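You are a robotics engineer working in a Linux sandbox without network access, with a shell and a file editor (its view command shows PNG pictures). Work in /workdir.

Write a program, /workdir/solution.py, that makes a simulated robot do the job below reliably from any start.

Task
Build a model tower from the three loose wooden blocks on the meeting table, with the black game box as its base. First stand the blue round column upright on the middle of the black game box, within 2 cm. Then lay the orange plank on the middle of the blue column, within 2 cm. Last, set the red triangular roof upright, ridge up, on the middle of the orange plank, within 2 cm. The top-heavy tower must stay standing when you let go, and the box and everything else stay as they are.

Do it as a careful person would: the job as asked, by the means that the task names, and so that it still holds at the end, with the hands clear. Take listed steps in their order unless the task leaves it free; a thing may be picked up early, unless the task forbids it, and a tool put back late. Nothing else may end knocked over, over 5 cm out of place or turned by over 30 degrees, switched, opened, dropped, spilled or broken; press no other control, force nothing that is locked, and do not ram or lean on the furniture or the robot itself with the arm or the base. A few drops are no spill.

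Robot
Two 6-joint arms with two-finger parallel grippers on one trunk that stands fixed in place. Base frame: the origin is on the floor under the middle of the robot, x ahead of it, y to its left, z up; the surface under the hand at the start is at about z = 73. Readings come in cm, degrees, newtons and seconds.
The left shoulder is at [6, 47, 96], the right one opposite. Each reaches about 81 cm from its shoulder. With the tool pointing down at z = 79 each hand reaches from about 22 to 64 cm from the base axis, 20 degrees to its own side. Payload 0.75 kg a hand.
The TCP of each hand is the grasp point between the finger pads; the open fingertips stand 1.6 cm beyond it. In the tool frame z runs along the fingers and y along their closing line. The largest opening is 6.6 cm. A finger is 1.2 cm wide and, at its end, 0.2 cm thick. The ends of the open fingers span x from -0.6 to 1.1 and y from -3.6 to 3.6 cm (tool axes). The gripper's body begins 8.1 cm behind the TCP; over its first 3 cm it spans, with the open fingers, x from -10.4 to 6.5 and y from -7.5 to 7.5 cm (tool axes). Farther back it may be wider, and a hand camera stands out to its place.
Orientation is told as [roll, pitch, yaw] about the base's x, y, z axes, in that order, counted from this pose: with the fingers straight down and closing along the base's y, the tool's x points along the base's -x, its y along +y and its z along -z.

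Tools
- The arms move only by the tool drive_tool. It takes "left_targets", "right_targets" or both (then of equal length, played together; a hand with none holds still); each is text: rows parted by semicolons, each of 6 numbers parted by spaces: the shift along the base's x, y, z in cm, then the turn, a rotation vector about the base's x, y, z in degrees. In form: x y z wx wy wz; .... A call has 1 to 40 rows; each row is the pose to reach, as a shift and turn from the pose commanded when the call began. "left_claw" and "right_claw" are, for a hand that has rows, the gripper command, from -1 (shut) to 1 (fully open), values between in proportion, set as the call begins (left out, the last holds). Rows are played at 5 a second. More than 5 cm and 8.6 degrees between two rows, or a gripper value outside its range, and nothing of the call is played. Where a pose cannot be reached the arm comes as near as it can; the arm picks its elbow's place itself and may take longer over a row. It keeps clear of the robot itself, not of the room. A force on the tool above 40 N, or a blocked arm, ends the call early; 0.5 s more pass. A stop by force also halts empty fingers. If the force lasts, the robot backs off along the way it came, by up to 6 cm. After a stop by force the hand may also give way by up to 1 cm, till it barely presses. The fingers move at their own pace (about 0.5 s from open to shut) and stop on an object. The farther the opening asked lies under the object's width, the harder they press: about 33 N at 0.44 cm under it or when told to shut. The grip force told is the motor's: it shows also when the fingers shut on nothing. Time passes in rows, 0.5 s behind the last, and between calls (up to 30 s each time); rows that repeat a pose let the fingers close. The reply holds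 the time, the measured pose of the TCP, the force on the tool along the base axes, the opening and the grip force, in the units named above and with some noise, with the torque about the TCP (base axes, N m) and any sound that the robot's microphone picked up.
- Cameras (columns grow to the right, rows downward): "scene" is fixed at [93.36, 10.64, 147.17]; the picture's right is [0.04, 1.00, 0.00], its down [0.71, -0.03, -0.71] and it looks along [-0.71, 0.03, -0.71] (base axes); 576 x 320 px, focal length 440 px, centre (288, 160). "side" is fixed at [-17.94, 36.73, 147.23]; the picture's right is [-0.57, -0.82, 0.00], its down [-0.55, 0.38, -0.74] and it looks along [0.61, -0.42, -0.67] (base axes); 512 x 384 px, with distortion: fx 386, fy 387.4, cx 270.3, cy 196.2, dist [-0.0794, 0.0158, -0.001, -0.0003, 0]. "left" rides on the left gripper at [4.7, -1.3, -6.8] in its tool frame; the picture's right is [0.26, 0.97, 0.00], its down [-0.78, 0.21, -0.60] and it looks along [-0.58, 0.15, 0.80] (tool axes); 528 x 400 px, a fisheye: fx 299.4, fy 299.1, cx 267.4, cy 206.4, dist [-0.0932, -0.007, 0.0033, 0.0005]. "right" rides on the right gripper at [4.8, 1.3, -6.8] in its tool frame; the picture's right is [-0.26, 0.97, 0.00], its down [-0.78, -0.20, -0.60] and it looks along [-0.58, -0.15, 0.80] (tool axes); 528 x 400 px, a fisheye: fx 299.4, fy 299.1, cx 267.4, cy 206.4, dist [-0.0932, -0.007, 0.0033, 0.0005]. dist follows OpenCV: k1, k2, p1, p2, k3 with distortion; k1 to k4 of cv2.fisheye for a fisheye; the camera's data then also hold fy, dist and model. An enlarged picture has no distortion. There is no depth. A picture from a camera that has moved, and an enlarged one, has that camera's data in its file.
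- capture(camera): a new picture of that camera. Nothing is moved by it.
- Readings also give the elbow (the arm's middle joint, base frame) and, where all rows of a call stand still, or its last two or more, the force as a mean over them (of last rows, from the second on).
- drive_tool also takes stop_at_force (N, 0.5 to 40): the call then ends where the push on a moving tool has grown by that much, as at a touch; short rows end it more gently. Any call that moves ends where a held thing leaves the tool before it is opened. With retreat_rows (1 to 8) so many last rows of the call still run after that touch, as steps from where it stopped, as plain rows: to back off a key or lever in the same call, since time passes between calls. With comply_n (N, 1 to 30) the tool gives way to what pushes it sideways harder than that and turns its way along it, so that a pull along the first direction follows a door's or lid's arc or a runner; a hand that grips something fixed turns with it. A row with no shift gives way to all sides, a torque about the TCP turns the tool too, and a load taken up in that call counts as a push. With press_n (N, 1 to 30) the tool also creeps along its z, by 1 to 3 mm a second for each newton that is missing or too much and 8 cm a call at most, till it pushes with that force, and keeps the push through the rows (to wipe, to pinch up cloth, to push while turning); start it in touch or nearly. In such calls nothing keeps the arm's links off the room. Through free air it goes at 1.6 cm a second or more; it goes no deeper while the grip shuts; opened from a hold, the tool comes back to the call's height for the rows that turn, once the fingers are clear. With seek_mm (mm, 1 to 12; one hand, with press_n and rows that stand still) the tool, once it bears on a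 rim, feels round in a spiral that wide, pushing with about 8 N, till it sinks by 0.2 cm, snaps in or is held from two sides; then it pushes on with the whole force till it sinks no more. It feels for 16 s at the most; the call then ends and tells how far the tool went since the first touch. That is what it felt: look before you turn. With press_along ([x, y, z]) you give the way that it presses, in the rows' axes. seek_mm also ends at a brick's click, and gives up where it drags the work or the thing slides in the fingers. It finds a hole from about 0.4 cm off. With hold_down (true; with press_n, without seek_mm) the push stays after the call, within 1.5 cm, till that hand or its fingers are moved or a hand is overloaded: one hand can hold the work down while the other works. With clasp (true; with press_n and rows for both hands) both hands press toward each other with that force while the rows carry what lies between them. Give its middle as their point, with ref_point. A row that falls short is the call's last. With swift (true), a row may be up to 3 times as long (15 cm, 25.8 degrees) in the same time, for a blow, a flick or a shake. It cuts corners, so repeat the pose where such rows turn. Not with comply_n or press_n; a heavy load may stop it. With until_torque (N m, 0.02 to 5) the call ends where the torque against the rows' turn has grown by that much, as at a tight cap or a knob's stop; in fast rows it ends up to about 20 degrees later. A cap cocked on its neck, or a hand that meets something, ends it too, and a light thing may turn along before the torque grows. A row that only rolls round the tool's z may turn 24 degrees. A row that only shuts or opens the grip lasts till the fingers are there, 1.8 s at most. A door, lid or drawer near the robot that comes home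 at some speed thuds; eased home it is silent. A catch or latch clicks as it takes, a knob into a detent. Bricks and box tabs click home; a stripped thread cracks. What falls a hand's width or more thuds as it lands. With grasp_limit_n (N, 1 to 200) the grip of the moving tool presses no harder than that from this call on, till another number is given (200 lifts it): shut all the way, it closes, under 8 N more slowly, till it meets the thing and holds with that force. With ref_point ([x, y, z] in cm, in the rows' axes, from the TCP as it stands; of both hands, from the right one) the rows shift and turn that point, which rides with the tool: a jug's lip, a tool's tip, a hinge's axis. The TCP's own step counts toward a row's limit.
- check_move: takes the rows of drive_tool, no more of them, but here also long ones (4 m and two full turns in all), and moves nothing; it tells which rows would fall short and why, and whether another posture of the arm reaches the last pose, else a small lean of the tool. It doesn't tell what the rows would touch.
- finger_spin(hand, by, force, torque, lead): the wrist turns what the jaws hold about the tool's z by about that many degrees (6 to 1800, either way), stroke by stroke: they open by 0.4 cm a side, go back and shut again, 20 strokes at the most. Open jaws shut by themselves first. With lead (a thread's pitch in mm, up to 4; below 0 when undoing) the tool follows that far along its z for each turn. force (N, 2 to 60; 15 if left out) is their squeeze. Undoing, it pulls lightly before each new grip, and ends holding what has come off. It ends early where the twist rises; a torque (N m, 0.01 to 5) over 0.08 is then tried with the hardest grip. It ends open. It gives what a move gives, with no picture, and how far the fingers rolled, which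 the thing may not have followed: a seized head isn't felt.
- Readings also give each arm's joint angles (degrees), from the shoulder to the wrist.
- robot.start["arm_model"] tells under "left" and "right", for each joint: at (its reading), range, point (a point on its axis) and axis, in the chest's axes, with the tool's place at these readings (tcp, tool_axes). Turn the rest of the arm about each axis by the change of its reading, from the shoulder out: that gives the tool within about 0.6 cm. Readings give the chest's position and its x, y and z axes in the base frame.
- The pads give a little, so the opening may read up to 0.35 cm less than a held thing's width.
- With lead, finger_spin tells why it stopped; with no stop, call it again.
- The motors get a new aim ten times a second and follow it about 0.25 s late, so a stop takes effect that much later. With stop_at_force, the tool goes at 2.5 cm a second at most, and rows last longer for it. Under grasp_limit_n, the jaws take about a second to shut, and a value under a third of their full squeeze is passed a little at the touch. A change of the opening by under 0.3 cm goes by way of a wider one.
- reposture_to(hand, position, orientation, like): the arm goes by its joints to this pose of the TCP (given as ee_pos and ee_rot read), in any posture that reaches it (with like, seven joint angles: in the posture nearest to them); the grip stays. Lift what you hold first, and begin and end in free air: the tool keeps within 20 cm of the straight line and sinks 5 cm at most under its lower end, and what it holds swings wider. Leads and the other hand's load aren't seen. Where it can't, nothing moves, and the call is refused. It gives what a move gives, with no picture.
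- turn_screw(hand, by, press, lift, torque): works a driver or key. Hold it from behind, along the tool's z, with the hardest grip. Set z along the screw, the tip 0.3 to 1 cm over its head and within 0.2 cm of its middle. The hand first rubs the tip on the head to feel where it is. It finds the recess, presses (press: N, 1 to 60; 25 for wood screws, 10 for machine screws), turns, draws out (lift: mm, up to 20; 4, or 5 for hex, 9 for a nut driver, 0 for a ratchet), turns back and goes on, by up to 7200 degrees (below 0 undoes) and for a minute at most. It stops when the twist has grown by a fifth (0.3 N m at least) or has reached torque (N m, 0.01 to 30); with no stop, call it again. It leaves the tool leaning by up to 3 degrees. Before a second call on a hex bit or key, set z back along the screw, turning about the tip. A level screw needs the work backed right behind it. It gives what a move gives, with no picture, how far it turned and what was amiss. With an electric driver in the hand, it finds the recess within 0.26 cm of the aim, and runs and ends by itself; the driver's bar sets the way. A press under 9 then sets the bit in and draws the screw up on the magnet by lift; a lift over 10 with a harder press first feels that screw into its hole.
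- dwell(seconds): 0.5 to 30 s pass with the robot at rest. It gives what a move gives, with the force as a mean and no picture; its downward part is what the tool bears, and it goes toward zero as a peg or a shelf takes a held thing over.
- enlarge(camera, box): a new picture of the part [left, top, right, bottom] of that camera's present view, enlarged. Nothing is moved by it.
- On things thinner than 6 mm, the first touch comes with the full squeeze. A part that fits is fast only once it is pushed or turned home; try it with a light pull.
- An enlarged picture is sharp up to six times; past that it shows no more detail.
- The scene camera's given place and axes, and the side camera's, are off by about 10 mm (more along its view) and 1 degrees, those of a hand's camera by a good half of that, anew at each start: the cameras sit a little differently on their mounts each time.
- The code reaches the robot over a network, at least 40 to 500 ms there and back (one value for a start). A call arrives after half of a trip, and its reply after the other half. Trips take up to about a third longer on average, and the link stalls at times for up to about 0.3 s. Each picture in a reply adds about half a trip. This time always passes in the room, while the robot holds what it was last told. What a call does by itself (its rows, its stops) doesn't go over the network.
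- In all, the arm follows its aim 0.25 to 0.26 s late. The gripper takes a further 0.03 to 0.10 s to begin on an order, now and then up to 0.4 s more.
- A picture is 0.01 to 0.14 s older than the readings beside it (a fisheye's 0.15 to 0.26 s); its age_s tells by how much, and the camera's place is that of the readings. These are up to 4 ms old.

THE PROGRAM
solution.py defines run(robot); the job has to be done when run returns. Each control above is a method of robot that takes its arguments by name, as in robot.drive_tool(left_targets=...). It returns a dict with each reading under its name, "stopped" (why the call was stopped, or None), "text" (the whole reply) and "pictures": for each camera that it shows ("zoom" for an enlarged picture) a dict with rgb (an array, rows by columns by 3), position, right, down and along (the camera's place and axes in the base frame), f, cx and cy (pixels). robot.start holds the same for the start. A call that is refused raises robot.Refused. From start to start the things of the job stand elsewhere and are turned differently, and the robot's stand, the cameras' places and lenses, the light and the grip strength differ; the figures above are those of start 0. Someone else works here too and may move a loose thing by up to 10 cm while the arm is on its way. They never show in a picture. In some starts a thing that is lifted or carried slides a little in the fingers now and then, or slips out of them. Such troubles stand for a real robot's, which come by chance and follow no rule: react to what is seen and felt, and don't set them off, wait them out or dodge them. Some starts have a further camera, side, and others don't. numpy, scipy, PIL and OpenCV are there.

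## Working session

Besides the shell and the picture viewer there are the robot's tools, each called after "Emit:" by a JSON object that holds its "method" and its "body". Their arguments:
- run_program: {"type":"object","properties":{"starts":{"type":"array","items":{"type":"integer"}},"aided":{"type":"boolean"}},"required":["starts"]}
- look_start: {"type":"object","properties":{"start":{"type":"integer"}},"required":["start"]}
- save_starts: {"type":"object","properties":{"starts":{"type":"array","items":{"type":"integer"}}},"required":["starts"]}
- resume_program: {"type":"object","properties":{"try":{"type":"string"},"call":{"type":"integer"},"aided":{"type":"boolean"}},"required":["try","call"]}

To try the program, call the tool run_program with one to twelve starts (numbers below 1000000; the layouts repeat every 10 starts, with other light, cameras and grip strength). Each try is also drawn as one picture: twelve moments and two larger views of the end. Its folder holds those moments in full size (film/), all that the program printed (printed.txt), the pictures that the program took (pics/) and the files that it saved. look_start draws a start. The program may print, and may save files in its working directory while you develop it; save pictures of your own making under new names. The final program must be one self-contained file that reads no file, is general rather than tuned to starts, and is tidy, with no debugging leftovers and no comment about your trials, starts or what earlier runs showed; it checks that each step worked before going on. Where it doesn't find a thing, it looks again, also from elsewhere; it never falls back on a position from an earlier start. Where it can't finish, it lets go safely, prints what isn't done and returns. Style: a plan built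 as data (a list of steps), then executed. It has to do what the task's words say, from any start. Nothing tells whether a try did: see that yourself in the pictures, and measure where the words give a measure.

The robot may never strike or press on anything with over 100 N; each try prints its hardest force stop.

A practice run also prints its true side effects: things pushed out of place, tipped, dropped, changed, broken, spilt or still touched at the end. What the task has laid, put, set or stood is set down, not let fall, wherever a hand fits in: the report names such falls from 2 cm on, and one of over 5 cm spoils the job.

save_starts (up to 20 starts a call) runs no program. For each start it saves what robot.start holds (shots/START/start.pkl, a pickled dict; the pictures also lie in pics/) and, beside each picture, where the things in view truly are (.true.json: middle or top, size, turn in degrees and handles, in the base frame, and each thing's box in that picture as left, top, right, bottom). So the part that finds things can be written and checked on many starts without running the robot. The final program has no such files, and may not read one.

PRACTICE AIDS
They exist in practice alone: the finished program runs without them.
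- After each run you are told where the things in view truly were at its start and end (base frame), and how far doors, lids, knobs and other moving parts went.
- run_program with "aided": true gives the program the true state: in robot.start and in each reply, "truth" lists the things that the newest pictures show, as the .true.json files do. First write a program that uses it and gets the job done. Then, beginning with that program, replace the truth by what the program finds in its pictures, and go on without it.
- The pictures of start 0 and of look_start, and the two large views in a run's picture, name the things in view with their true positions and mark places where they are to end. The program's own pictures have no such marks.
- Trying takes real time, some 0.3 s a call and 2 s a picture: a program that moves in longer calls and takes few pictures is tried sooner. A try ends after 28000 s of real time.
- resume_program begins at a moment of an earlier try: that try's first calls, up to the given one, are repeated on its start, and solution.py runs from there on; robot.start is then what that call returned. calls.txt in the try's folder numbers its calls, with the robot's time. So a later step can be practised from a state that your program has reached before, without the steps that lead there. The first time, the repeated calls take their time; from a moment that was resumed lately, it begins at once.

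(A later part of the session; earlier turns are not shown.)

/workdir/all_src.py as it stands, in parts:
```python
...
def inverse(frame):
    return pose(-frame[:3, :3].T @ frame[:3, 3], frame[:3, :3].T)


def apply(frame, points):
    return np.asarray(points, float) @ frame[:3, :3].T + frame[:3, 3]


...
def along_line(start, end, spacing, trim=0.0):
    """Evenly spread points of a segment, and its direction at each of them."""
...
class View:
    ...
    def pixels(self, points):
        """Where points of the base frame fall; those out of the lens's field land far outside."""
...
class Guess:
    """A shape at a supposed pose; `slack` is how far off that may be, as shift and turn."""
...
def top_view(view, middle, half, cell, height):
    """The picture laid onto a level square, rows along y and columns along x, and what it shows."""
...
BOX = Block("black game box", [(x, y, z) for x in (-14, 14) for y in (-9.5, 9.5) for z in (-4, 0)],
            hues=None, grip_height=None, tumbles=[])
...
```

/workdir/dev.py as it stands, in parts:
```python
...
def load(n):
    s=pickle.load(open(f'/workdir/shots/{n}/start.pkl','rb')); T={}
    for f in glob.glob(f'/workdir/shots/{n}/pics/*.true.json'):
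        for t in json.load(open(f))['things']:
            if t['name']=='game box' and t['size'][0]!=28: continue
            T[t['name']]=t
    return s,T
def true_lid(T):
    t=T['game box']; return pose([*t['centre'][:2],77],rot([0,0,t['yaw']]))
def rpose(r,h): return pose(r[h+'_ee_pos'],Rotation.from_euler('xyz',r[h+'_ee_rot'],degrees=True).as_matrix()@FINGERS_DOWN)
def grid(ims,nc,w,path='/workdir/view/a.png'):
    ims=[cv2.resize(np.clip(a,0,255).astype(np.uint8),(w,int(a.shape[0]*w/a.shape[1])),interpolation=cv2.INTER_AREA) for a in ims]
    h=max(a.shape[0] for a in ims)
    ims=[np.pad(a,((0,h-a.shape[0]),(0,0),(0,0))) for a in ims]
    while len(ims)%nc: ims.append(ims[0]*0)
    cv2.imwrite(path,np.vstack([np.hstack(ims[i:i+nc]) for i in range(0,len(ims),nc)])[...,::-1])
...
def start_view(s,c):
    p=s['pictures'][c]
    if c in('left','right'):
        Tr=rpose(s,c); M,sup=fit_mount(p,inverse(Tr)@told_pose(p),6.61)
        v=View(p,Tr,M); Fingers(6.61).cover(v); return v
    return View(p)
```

View /workdir/view/b.png

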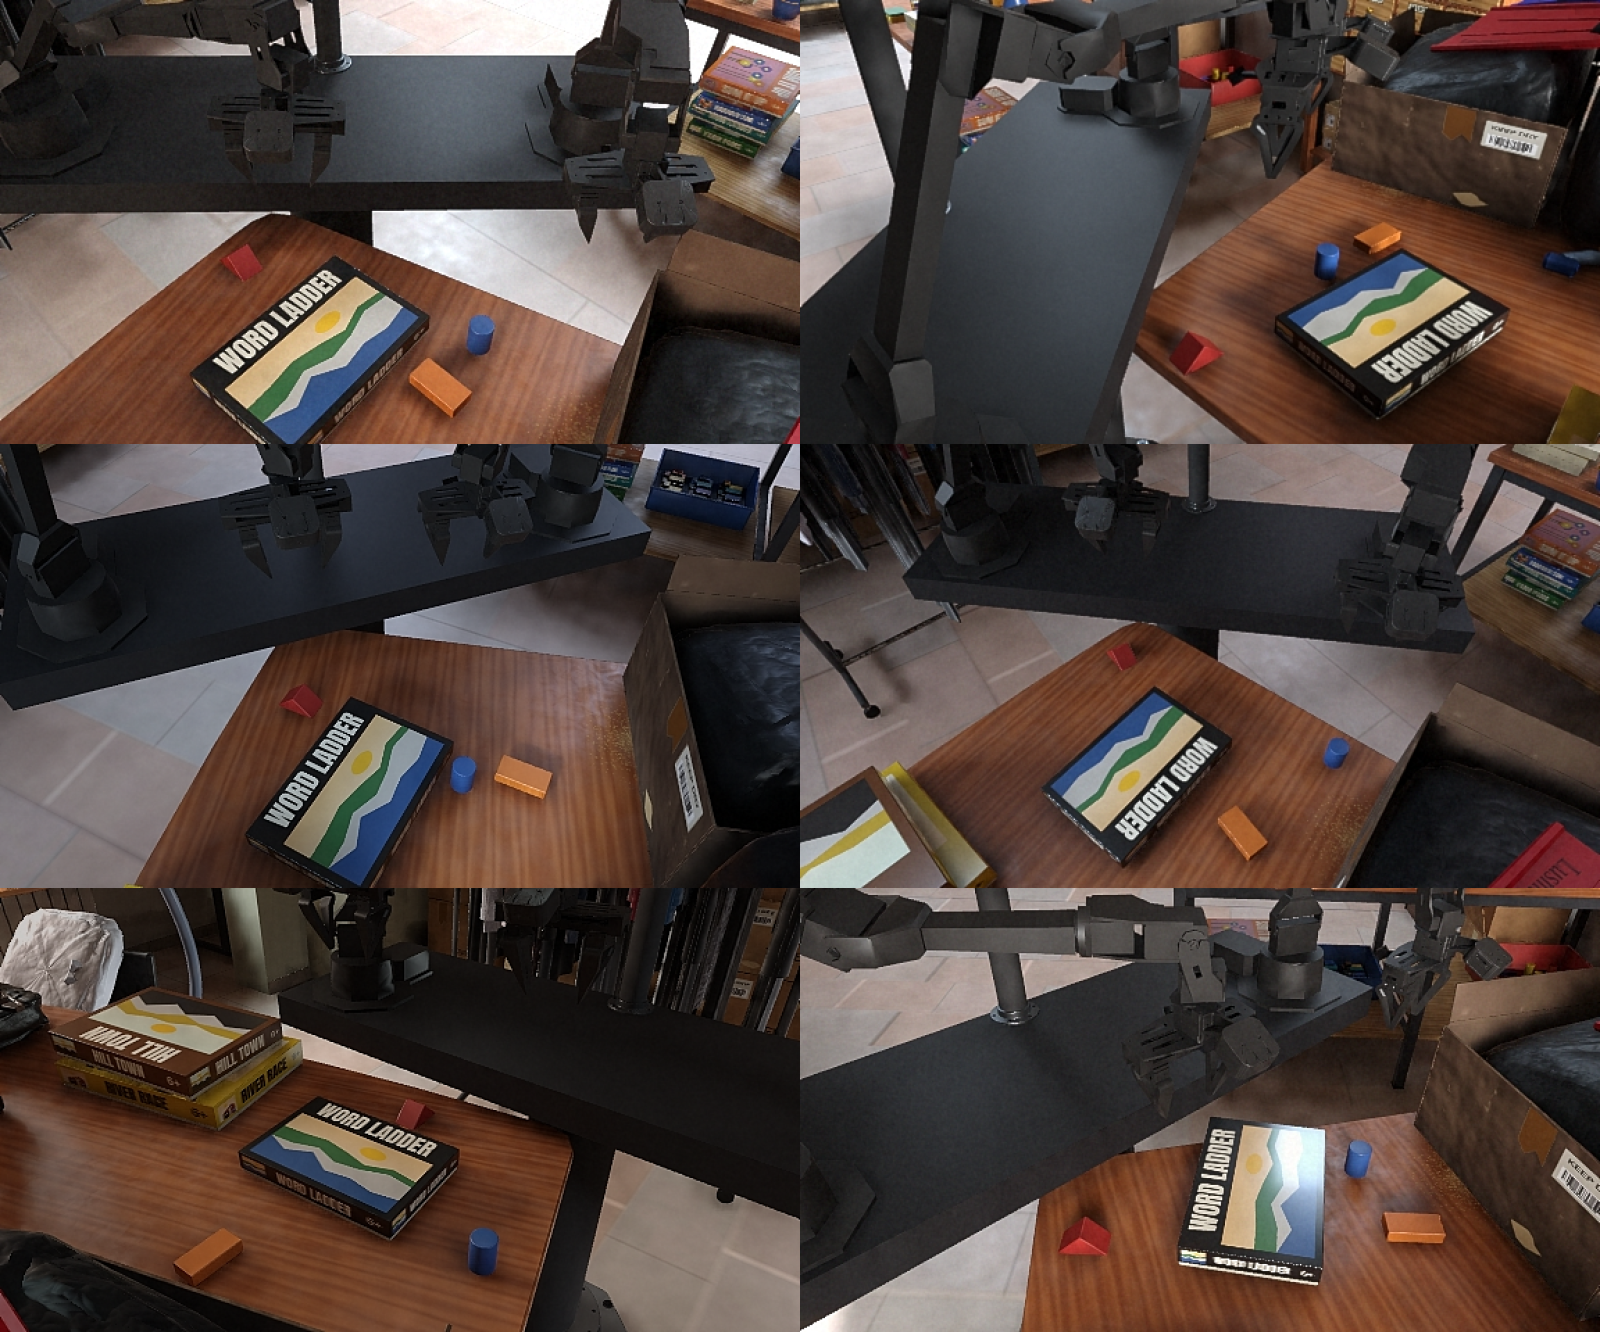

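View /workdir/view/a.png

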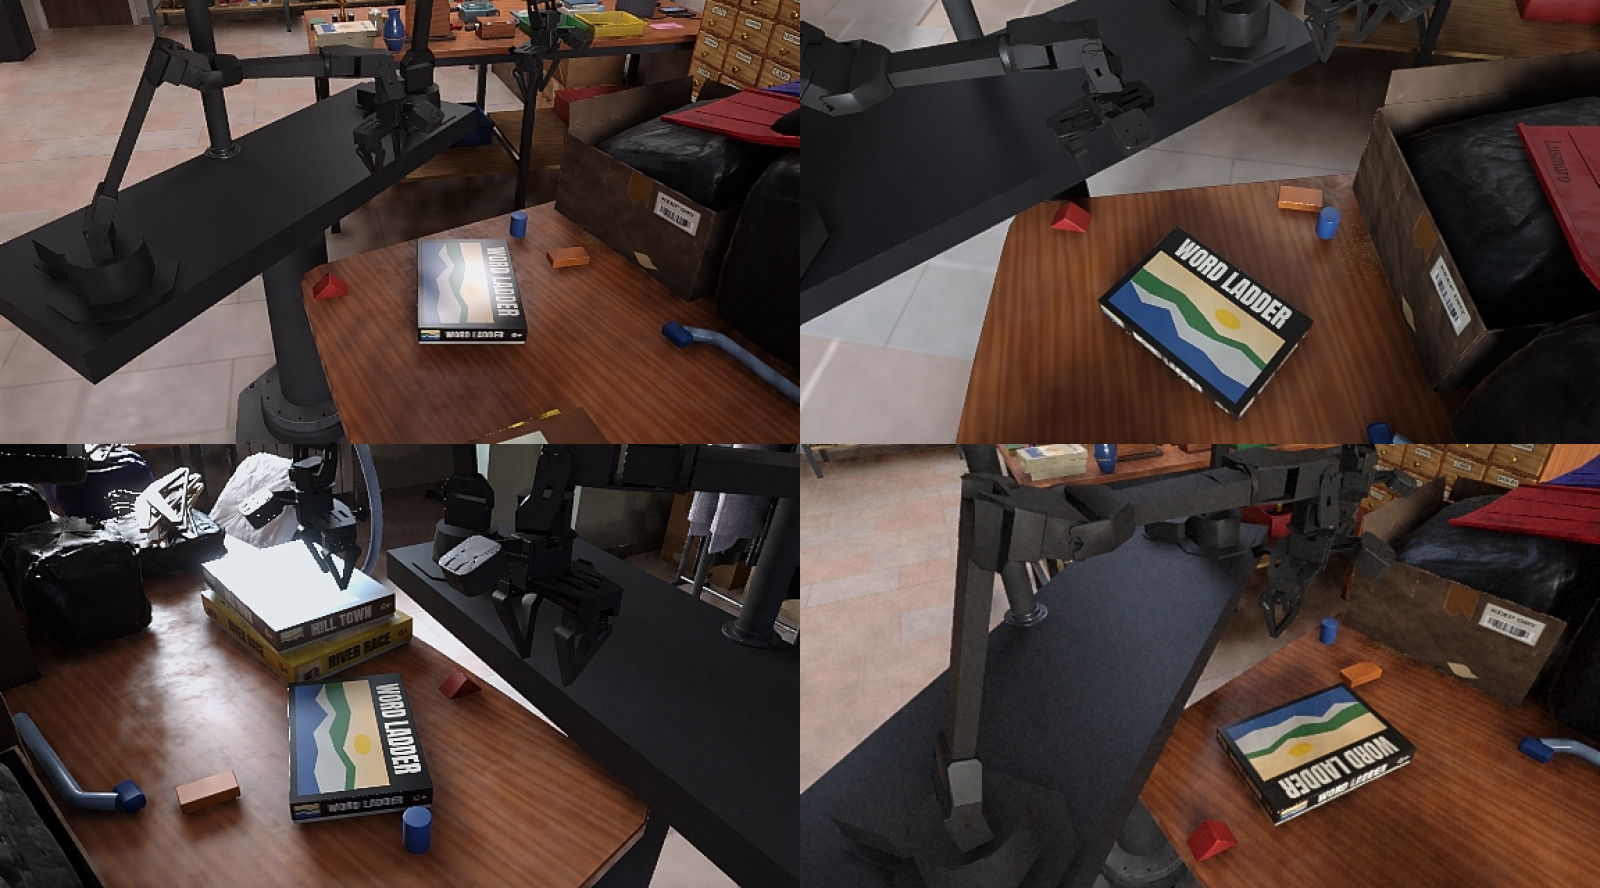

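```bash
cd /workdir && python - <<'E'
from dev import *
for n in range(10):
    s,T=load(n)
    print(n,list(s['pictures']),s['left_ee_pos'],s['right_ee_pos'])
    for k,t in T.items():
        if n in(0,7,8): print('    ',k,{a:b for a,b in t.items() if a not in('name','box')})
print(s.keys()); print(s['arm_model']['right']); print(s['arm_model']['left'])
print(s['text'])
E
```

```text
0 ['scene', 'right', 'left', 'side'] [43.36, 38.68, 96.93] [35.35, -1.47, 99.82]
     toy column {'centre': [42.4, 24.5, 75.5], 'size': [3.6, 3.6, 5.0], 'yaw': 152.0, 'tilt': 0, 'foot_top_z': [73.0, 78.0]}
     game box {'centre': [44.4, 1.1, 75.0], 'size': [28.0, 19.0, 4.0], 'yaw': 140.0, 'tilt': 0, 'foot_top_z': [73.0, 77.0]}
     toy plank {'centre': [49.8, 18.2, 74.0], 'size': [8.0, 4.0, 2.0], 'yaw': -135.0, 'tilt': 0, 'foot_top_z': [73.0, 75.0]}
     toy roof {'centre': [26.0, -12.6, 74.7], 'size': [7.0, 4.0, 3.5], 'yaw': -135.0, 'tilt': 0, 'foot_top_z': [73.0, 76.5]}
     torn carton front flap {'centre': [54.8, 61.5, 96.6], 'handles': [[54.5, 61.7, 98.4]], 'moves': 'turns', 'axis': [-0.47, -0.88, 0.0], 'pivot': [55.2, 61.3, 93.7], 'now': 100.0, 'shut_open': [0.0, 130.0]}
     bag of wetsuits {'centre': [72.7, 52.0, 91.3], 'size': [36.9, 36.9, 35.7], 'yaw': -118.0, 'tilt': 0, 'foot_top_z': [73.4, 109.1]}
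     torn carton {'centre': [72.7, 52.0, 83.0], 'size': [40.0, 40.0, 20.0], 'yaw': -118.0, 'tilt': 0, 'foot_top_z': [73.0, 93.0]}
1 ['scene', 'right', 'left', 'side'] [39.27, 24.15, 96.5] [33.68, -10.67, 103.2]
2 ['scene', 'right', 'left', 'side'] [33.7, 10.95, 101.4] [32.73, -13.52, 105.54]
3 ['scene', 'right', 'left', 'side'] [40.26, 33.7, 102.82] [28.62, -4.37, 104.25]
4 ['scene', 'right', 'left', 'side'] [28.72, 4.35, 104.73] [34.56, -23.58, 105.63]
5 ['scene', 'right', 'left', 'side'] [38.91, 33.86, 96.1] [34.83, -6.25, 97.98]
6 ['scene', 'right', 'left', 'side'] [45.8, 34.52, 102.37] [34.9, -5.63, 96.78]
7 ['scene', 'right', 'left', 'side'] [39.75, 39.16, 103.55] [28.68, 3.55, 92.78]
     toy column {'centre': [50.3, 32.6, 75.5], 'size': [3.6, 3.6, 5.0], 'yaw': 63.0, 'tilt': 0, 'foot_top_z': [73.0, 78.0]}
     game box {'centre': [51.8, 4.6, 75.0], 'size': [28.0, 19.0, 4.0], 'yaw': 14.0, 'tilt': 0, 'foot_top_z': [73.0, 77.0]}
     toy plank {'centre': [42.6, 33.4, 74.0], 'size': [8.0, 4.0, 2.0], 'yaw': -135.0, 'tilt': 0, 'foot_top_z': [73.0, 75.0]}
     toy roof {'centre': [21.5, -3.0, 74.7], 'size': [7.0, 4.0, 3.5], 'yaw': -135.0, 'tilt': 0, 'foot_top_z': [73.0, 76.5]}
     torn carton front flap {'centre': [54.8, 61.5, 96.6], 'handles': [[54.5, 61.7, 98.4]], 'moves': 'turns', 'axis': [-0.47, -0.88, 0.0], 'pivot': [55.2, 61.3, 93.7], 'now': 100.0, 'shut_open': [0.0, 130.0]}
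     bag of wetsuits {'centre': [72.7, 52.0, 91.3], 'size': [36.9, 36.9, 35.7], 'yaw': -118.0, 'tilt': 0, 'foot_top_z': [73.4, 109.1]}
     torn carton {'centre': [72.7, 52.0, 83.0], 'size': [40.0, 40.0, 20.0], 'yaw': -118.0, 'tilt': 0, 'foot_top_z': [73.0, 93.0]}
8 ['scene', 'right', 'left', 'side'] [33.56, 11.26, 101.58] [42.51, -26.77, 96.91]
     toy column {'centre': [45.2, 5.9, 75.5], 'size': [3.6, 3.6, 5.0], 'yaw': 13.0, 'tilt': 0, 'foot_top_z': [73.0, 78.0]}
     game box {'centre': [45.3, -14.7, 75.0], 'size': [28.0, 19.0, 4.0], 'yaw': 72.0, 'tilt': 0, 'foot_top_z': [73.0, 77.0]}
     toy plank {'centre': [67.2, -14.5, 74.0], 'size': [8.0, 4.0, 2.0], 'yaw': -180.0, 'tilt': 0, 'foot_top_z': [73.0, 75.0]}
     toy roof {'centre': [22.4, -20.9, 74.7], 'size': [7.0, 4.0, 3.5], 'yaw': -180.0, 'tilt': 0, 'foot_top_z': [73.0, 76.5]}
9 ['scene', 'right', 'left', 'side'] [37.92, 24.19, 98.24] [33.81, -10.45, 101.04]
dict_keys(['stopped', 'text', 'clock', 'left_ee_pos', 'left_ee_rot', 'left_ft_force', 'left_wrist_torque', 'left_grip_width', 'left_gripper_force', 'left_joint angles', 'left_elbow', 'right_ee_pos', 'right_ee_rot', 'right_ft_force', 'right_wrist_torque', 'right_grip_width', 'right_gripper_force', 'right_joint angles', 'right_elbow', 'chest position', 'chest axes', 'pictures', 'arm_model'])
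{'at': [52.72, 20.77, 0.0, 70.98, 0.05, 88.98, 52.46], 'range': [[-175.0, 175.0], [-104.0, 70.0], [0.0, 0.0], [2.0, 178.0], [-175.0, 175.0], [-105.0, 126.0], [-175.0, 175.0]], 'point': [[6.0, -47.0, -4.81], [6.0, -47.0, 0.0], [6.0, -47.0, 0.0], [15.82, -34.11, 25.94], [27.93, -18.2, 25.33], [33.98, -10.25, 25.02], [33.89, -10.35, 14.55]], 'axis': [[0.0, 0.0, 1.0], [-0.7956, 0.6058, 0.0], [0.0, 0.0, 0.0], [-0.7956, 0.6058, 0.0], [0.6055, 0.7953, -0.0305], [-0.7956, 0.6058, 0.0009], [-0.0084, -0.0095, -0.9999]], 'slides': [False, False, False, False, False, False, False], 'tcp': [33.82, -10.44, 5.05], 'tool_axes': [[-1.0, -0.0036, 0.0076], [-0.0036, 0.9999, -0.0095], [-0.0076, -0.0095, -0.9999]]}
{'at': [35.6, 8.27, 0.0, 94.47, -0.02, 77.96, 35.52], 'range': [[-175.0, 175.0], [-104.0, 70.0], [0.0, 0.0], [2.0, 178.0], [-175.0, 175.0], [-105.0, 126.0], [-175.0, 175.0]], 'point': [[6.0, 47.0, -4.8], [6.0, 47.0, 0.0], [6.0, 47.0, 0.0], [14.3, 41.06, 28.83], [30.16, 29.7, 24.42], [38.1, 24.02, 22.21], [37.99, 24.1, 11.74]], 'axis': [[0.0, 0.0, -1.0], [0.5821, 0.8131, 0.0], [0.0, 0.0, 0.0], [0.5821, 0.8131, 0.0], [-0.7931, 0.5677, 0.2206], [0.5821, 0.8131, 0.0004], [0.0098, -0.0075, 0.9999]], 'slides': [False, False, False, False, False, False, False], 'tcp': [37.91, 24.17, 2.24], 'tool_axes': [[-1.0, 0.0007, 0.009], [0.0007, 1.0, 0.0075], [-0.009, 0.0075, -0.9999]]}
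clock: 0.0
left_ee_pos: [37.92, 24.19, 98.24]
left_ee_rot: [0.4, 0.5, 0.0]
left_ft_force: [-0.1, -0.7, 0.0]
left_wrist_torque: [0.01, -0.06, 0.01]
left_grip_width: 6.6
left_gripper_force: 0.1
left_joint angles: [35.6, 8.3, 0.0, 94.5, 0.0, 78.0, 35.5]
left_elbow: [14.31, 41.1, 124.8]
right_ee_pos: [33.81, -10.45, 101.04]
right_ee_rot: [-0.5, 0.4, 0.2]
right_ft_force: [0.6, 0.2, -0.4]
right_wrist_torque: [0.07, -0.01, 0.01]
right_grip_width: 6.6
right_gripper_force: 0.0
right_joint angles: [52.7, 20.8, 0.0, 71.0, 0.1, 89.0, 52.5]
right_elbow: [15.81, -34.1, 121.91]
chest position: [0.0, 0.0, 96.0]
chest axes: [[1.0, 0.0, 0.0], [0.0, 1.0, 0.0], [0.0, 0.0, 1.0]]
```

```bash
cd /workdir && cat > t_plate.py <<'E'
from dev import *
cams=pickle.load(open('cams.pkl','rb'))
def boxlines(lo,hi):
    c=np.array([[x,y,z] for x in(lo[0],hi[0]) for y in(lo[1],hi[1]) for z in(lo[2],hi[2])],float)
    return np.vstack([along_line(a,b,.3)[0] for i,a in enumerate(c) for b in c[i+1:] if np.sum(a!=b)==1])
PARTS=[((-3.5,-7.5,-12),(3.5,7.5,-8.1)),((-10.4,-3,-14),(-3,3,-8.1)),((3,-3,-10),(6.5,3,-6.5)),((-3.5,-3.5,-23),(3.5,3.5,-12))]
ims=[]
for n,c in [(6,'scene'),(8,'scene'),(2,'scene'),(5,'scene')]:
    s,T=load(n); v=start_view(s,c); v.carrier=cams[n,c]
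    im=cv2.resize(255*(v.rgb/255)**.5,None,fx=2,fy=2).astype(np.uint8)
    for p in v.pixels(boxlines((-12,-60,83.5),(19,60,88.3))): cv2.circle(im,tuple(np.int32(np.clip((p+.5)*2,-9,3000))),1,(0,255,0),-1)
    for h in('left','right'):
        for lo,hi in PARTS:
            for p in v.pixels(apply(rpose(s,h),boxlines(lo,hi))): cv2.circle(im,tuple(np.int32(np.clip((p+.5)*2,-9,3000))),1,(255,255,0),-1)
    ims.append(im)
grid(ims,2,1000)
E
python t_plate.py
```

```text
(no output)
```

View /workdir/view/a.png

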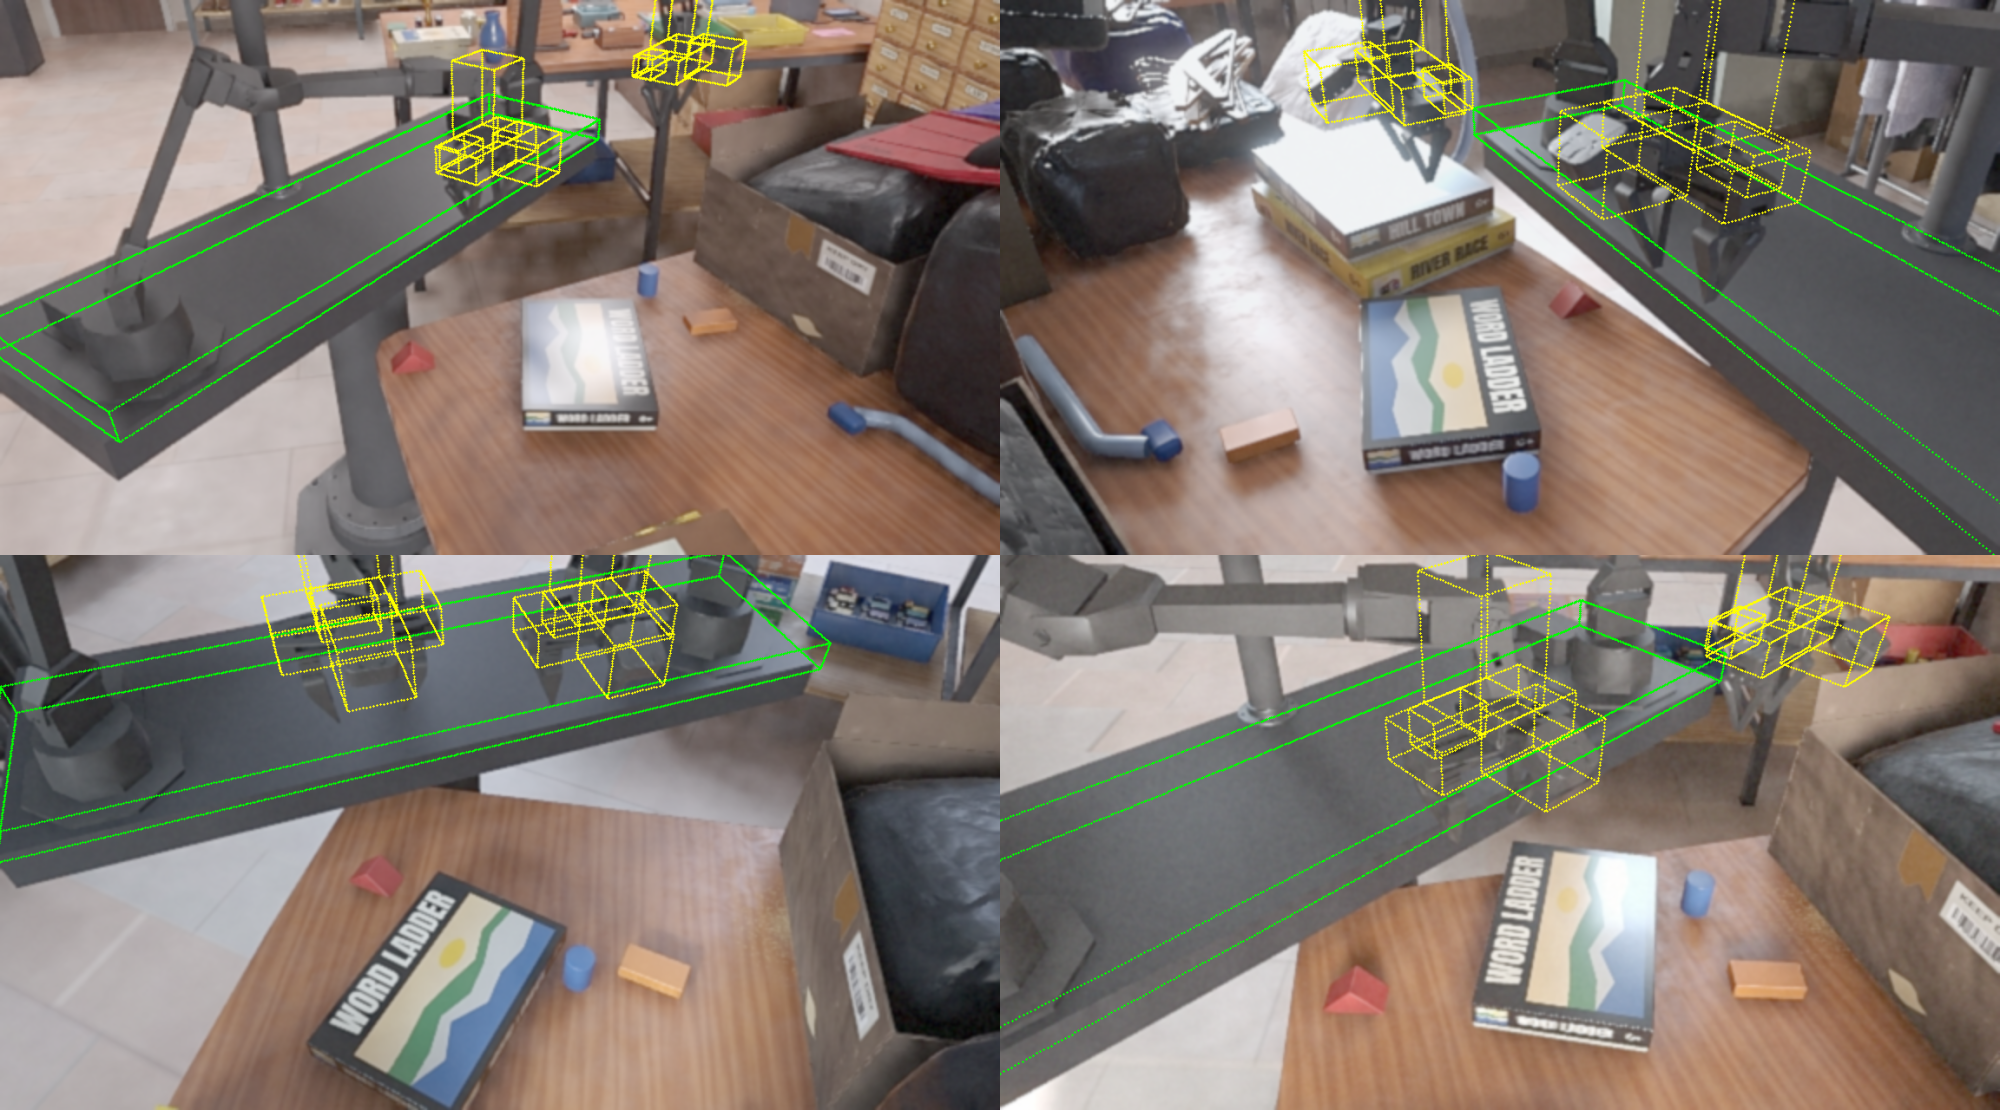

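```bash
cd /workdir && sed -i 's/boxlines((-12,-60,83.5),(19,60,88.3))/boxlines((-13,-60,78.3),(19,60,83.3))/' t_plate.py && python t_plate.py && cp view/a.png view/b.png && cat > t_tab.py <<'E'
from dev import *
cams=pickle.load(open('cams.pkl','rb'))
ims=[]
for n in map(int,sys.argv[1:]):
    s,T=load(n)
    for c in ('scene','side','left','right'):
        if (n,c) not in cams: ims.append(np.zeros((240,240,3))); continue
        v=start_view(s,c); v.carrier=cams[n,c]@inverse(v.mount); v.screens=[Guess(BOX,true_lid(T))]
        im,sh=top_view(v,(50,0),60,.5,73)
        ims.append(np.transpose(im*sh[...,None],(1,0,2))[::-1,::-1])
grid(ims,4,480)
E
python t_tab.py 7 9 8 5
```

```text
(no output)
```

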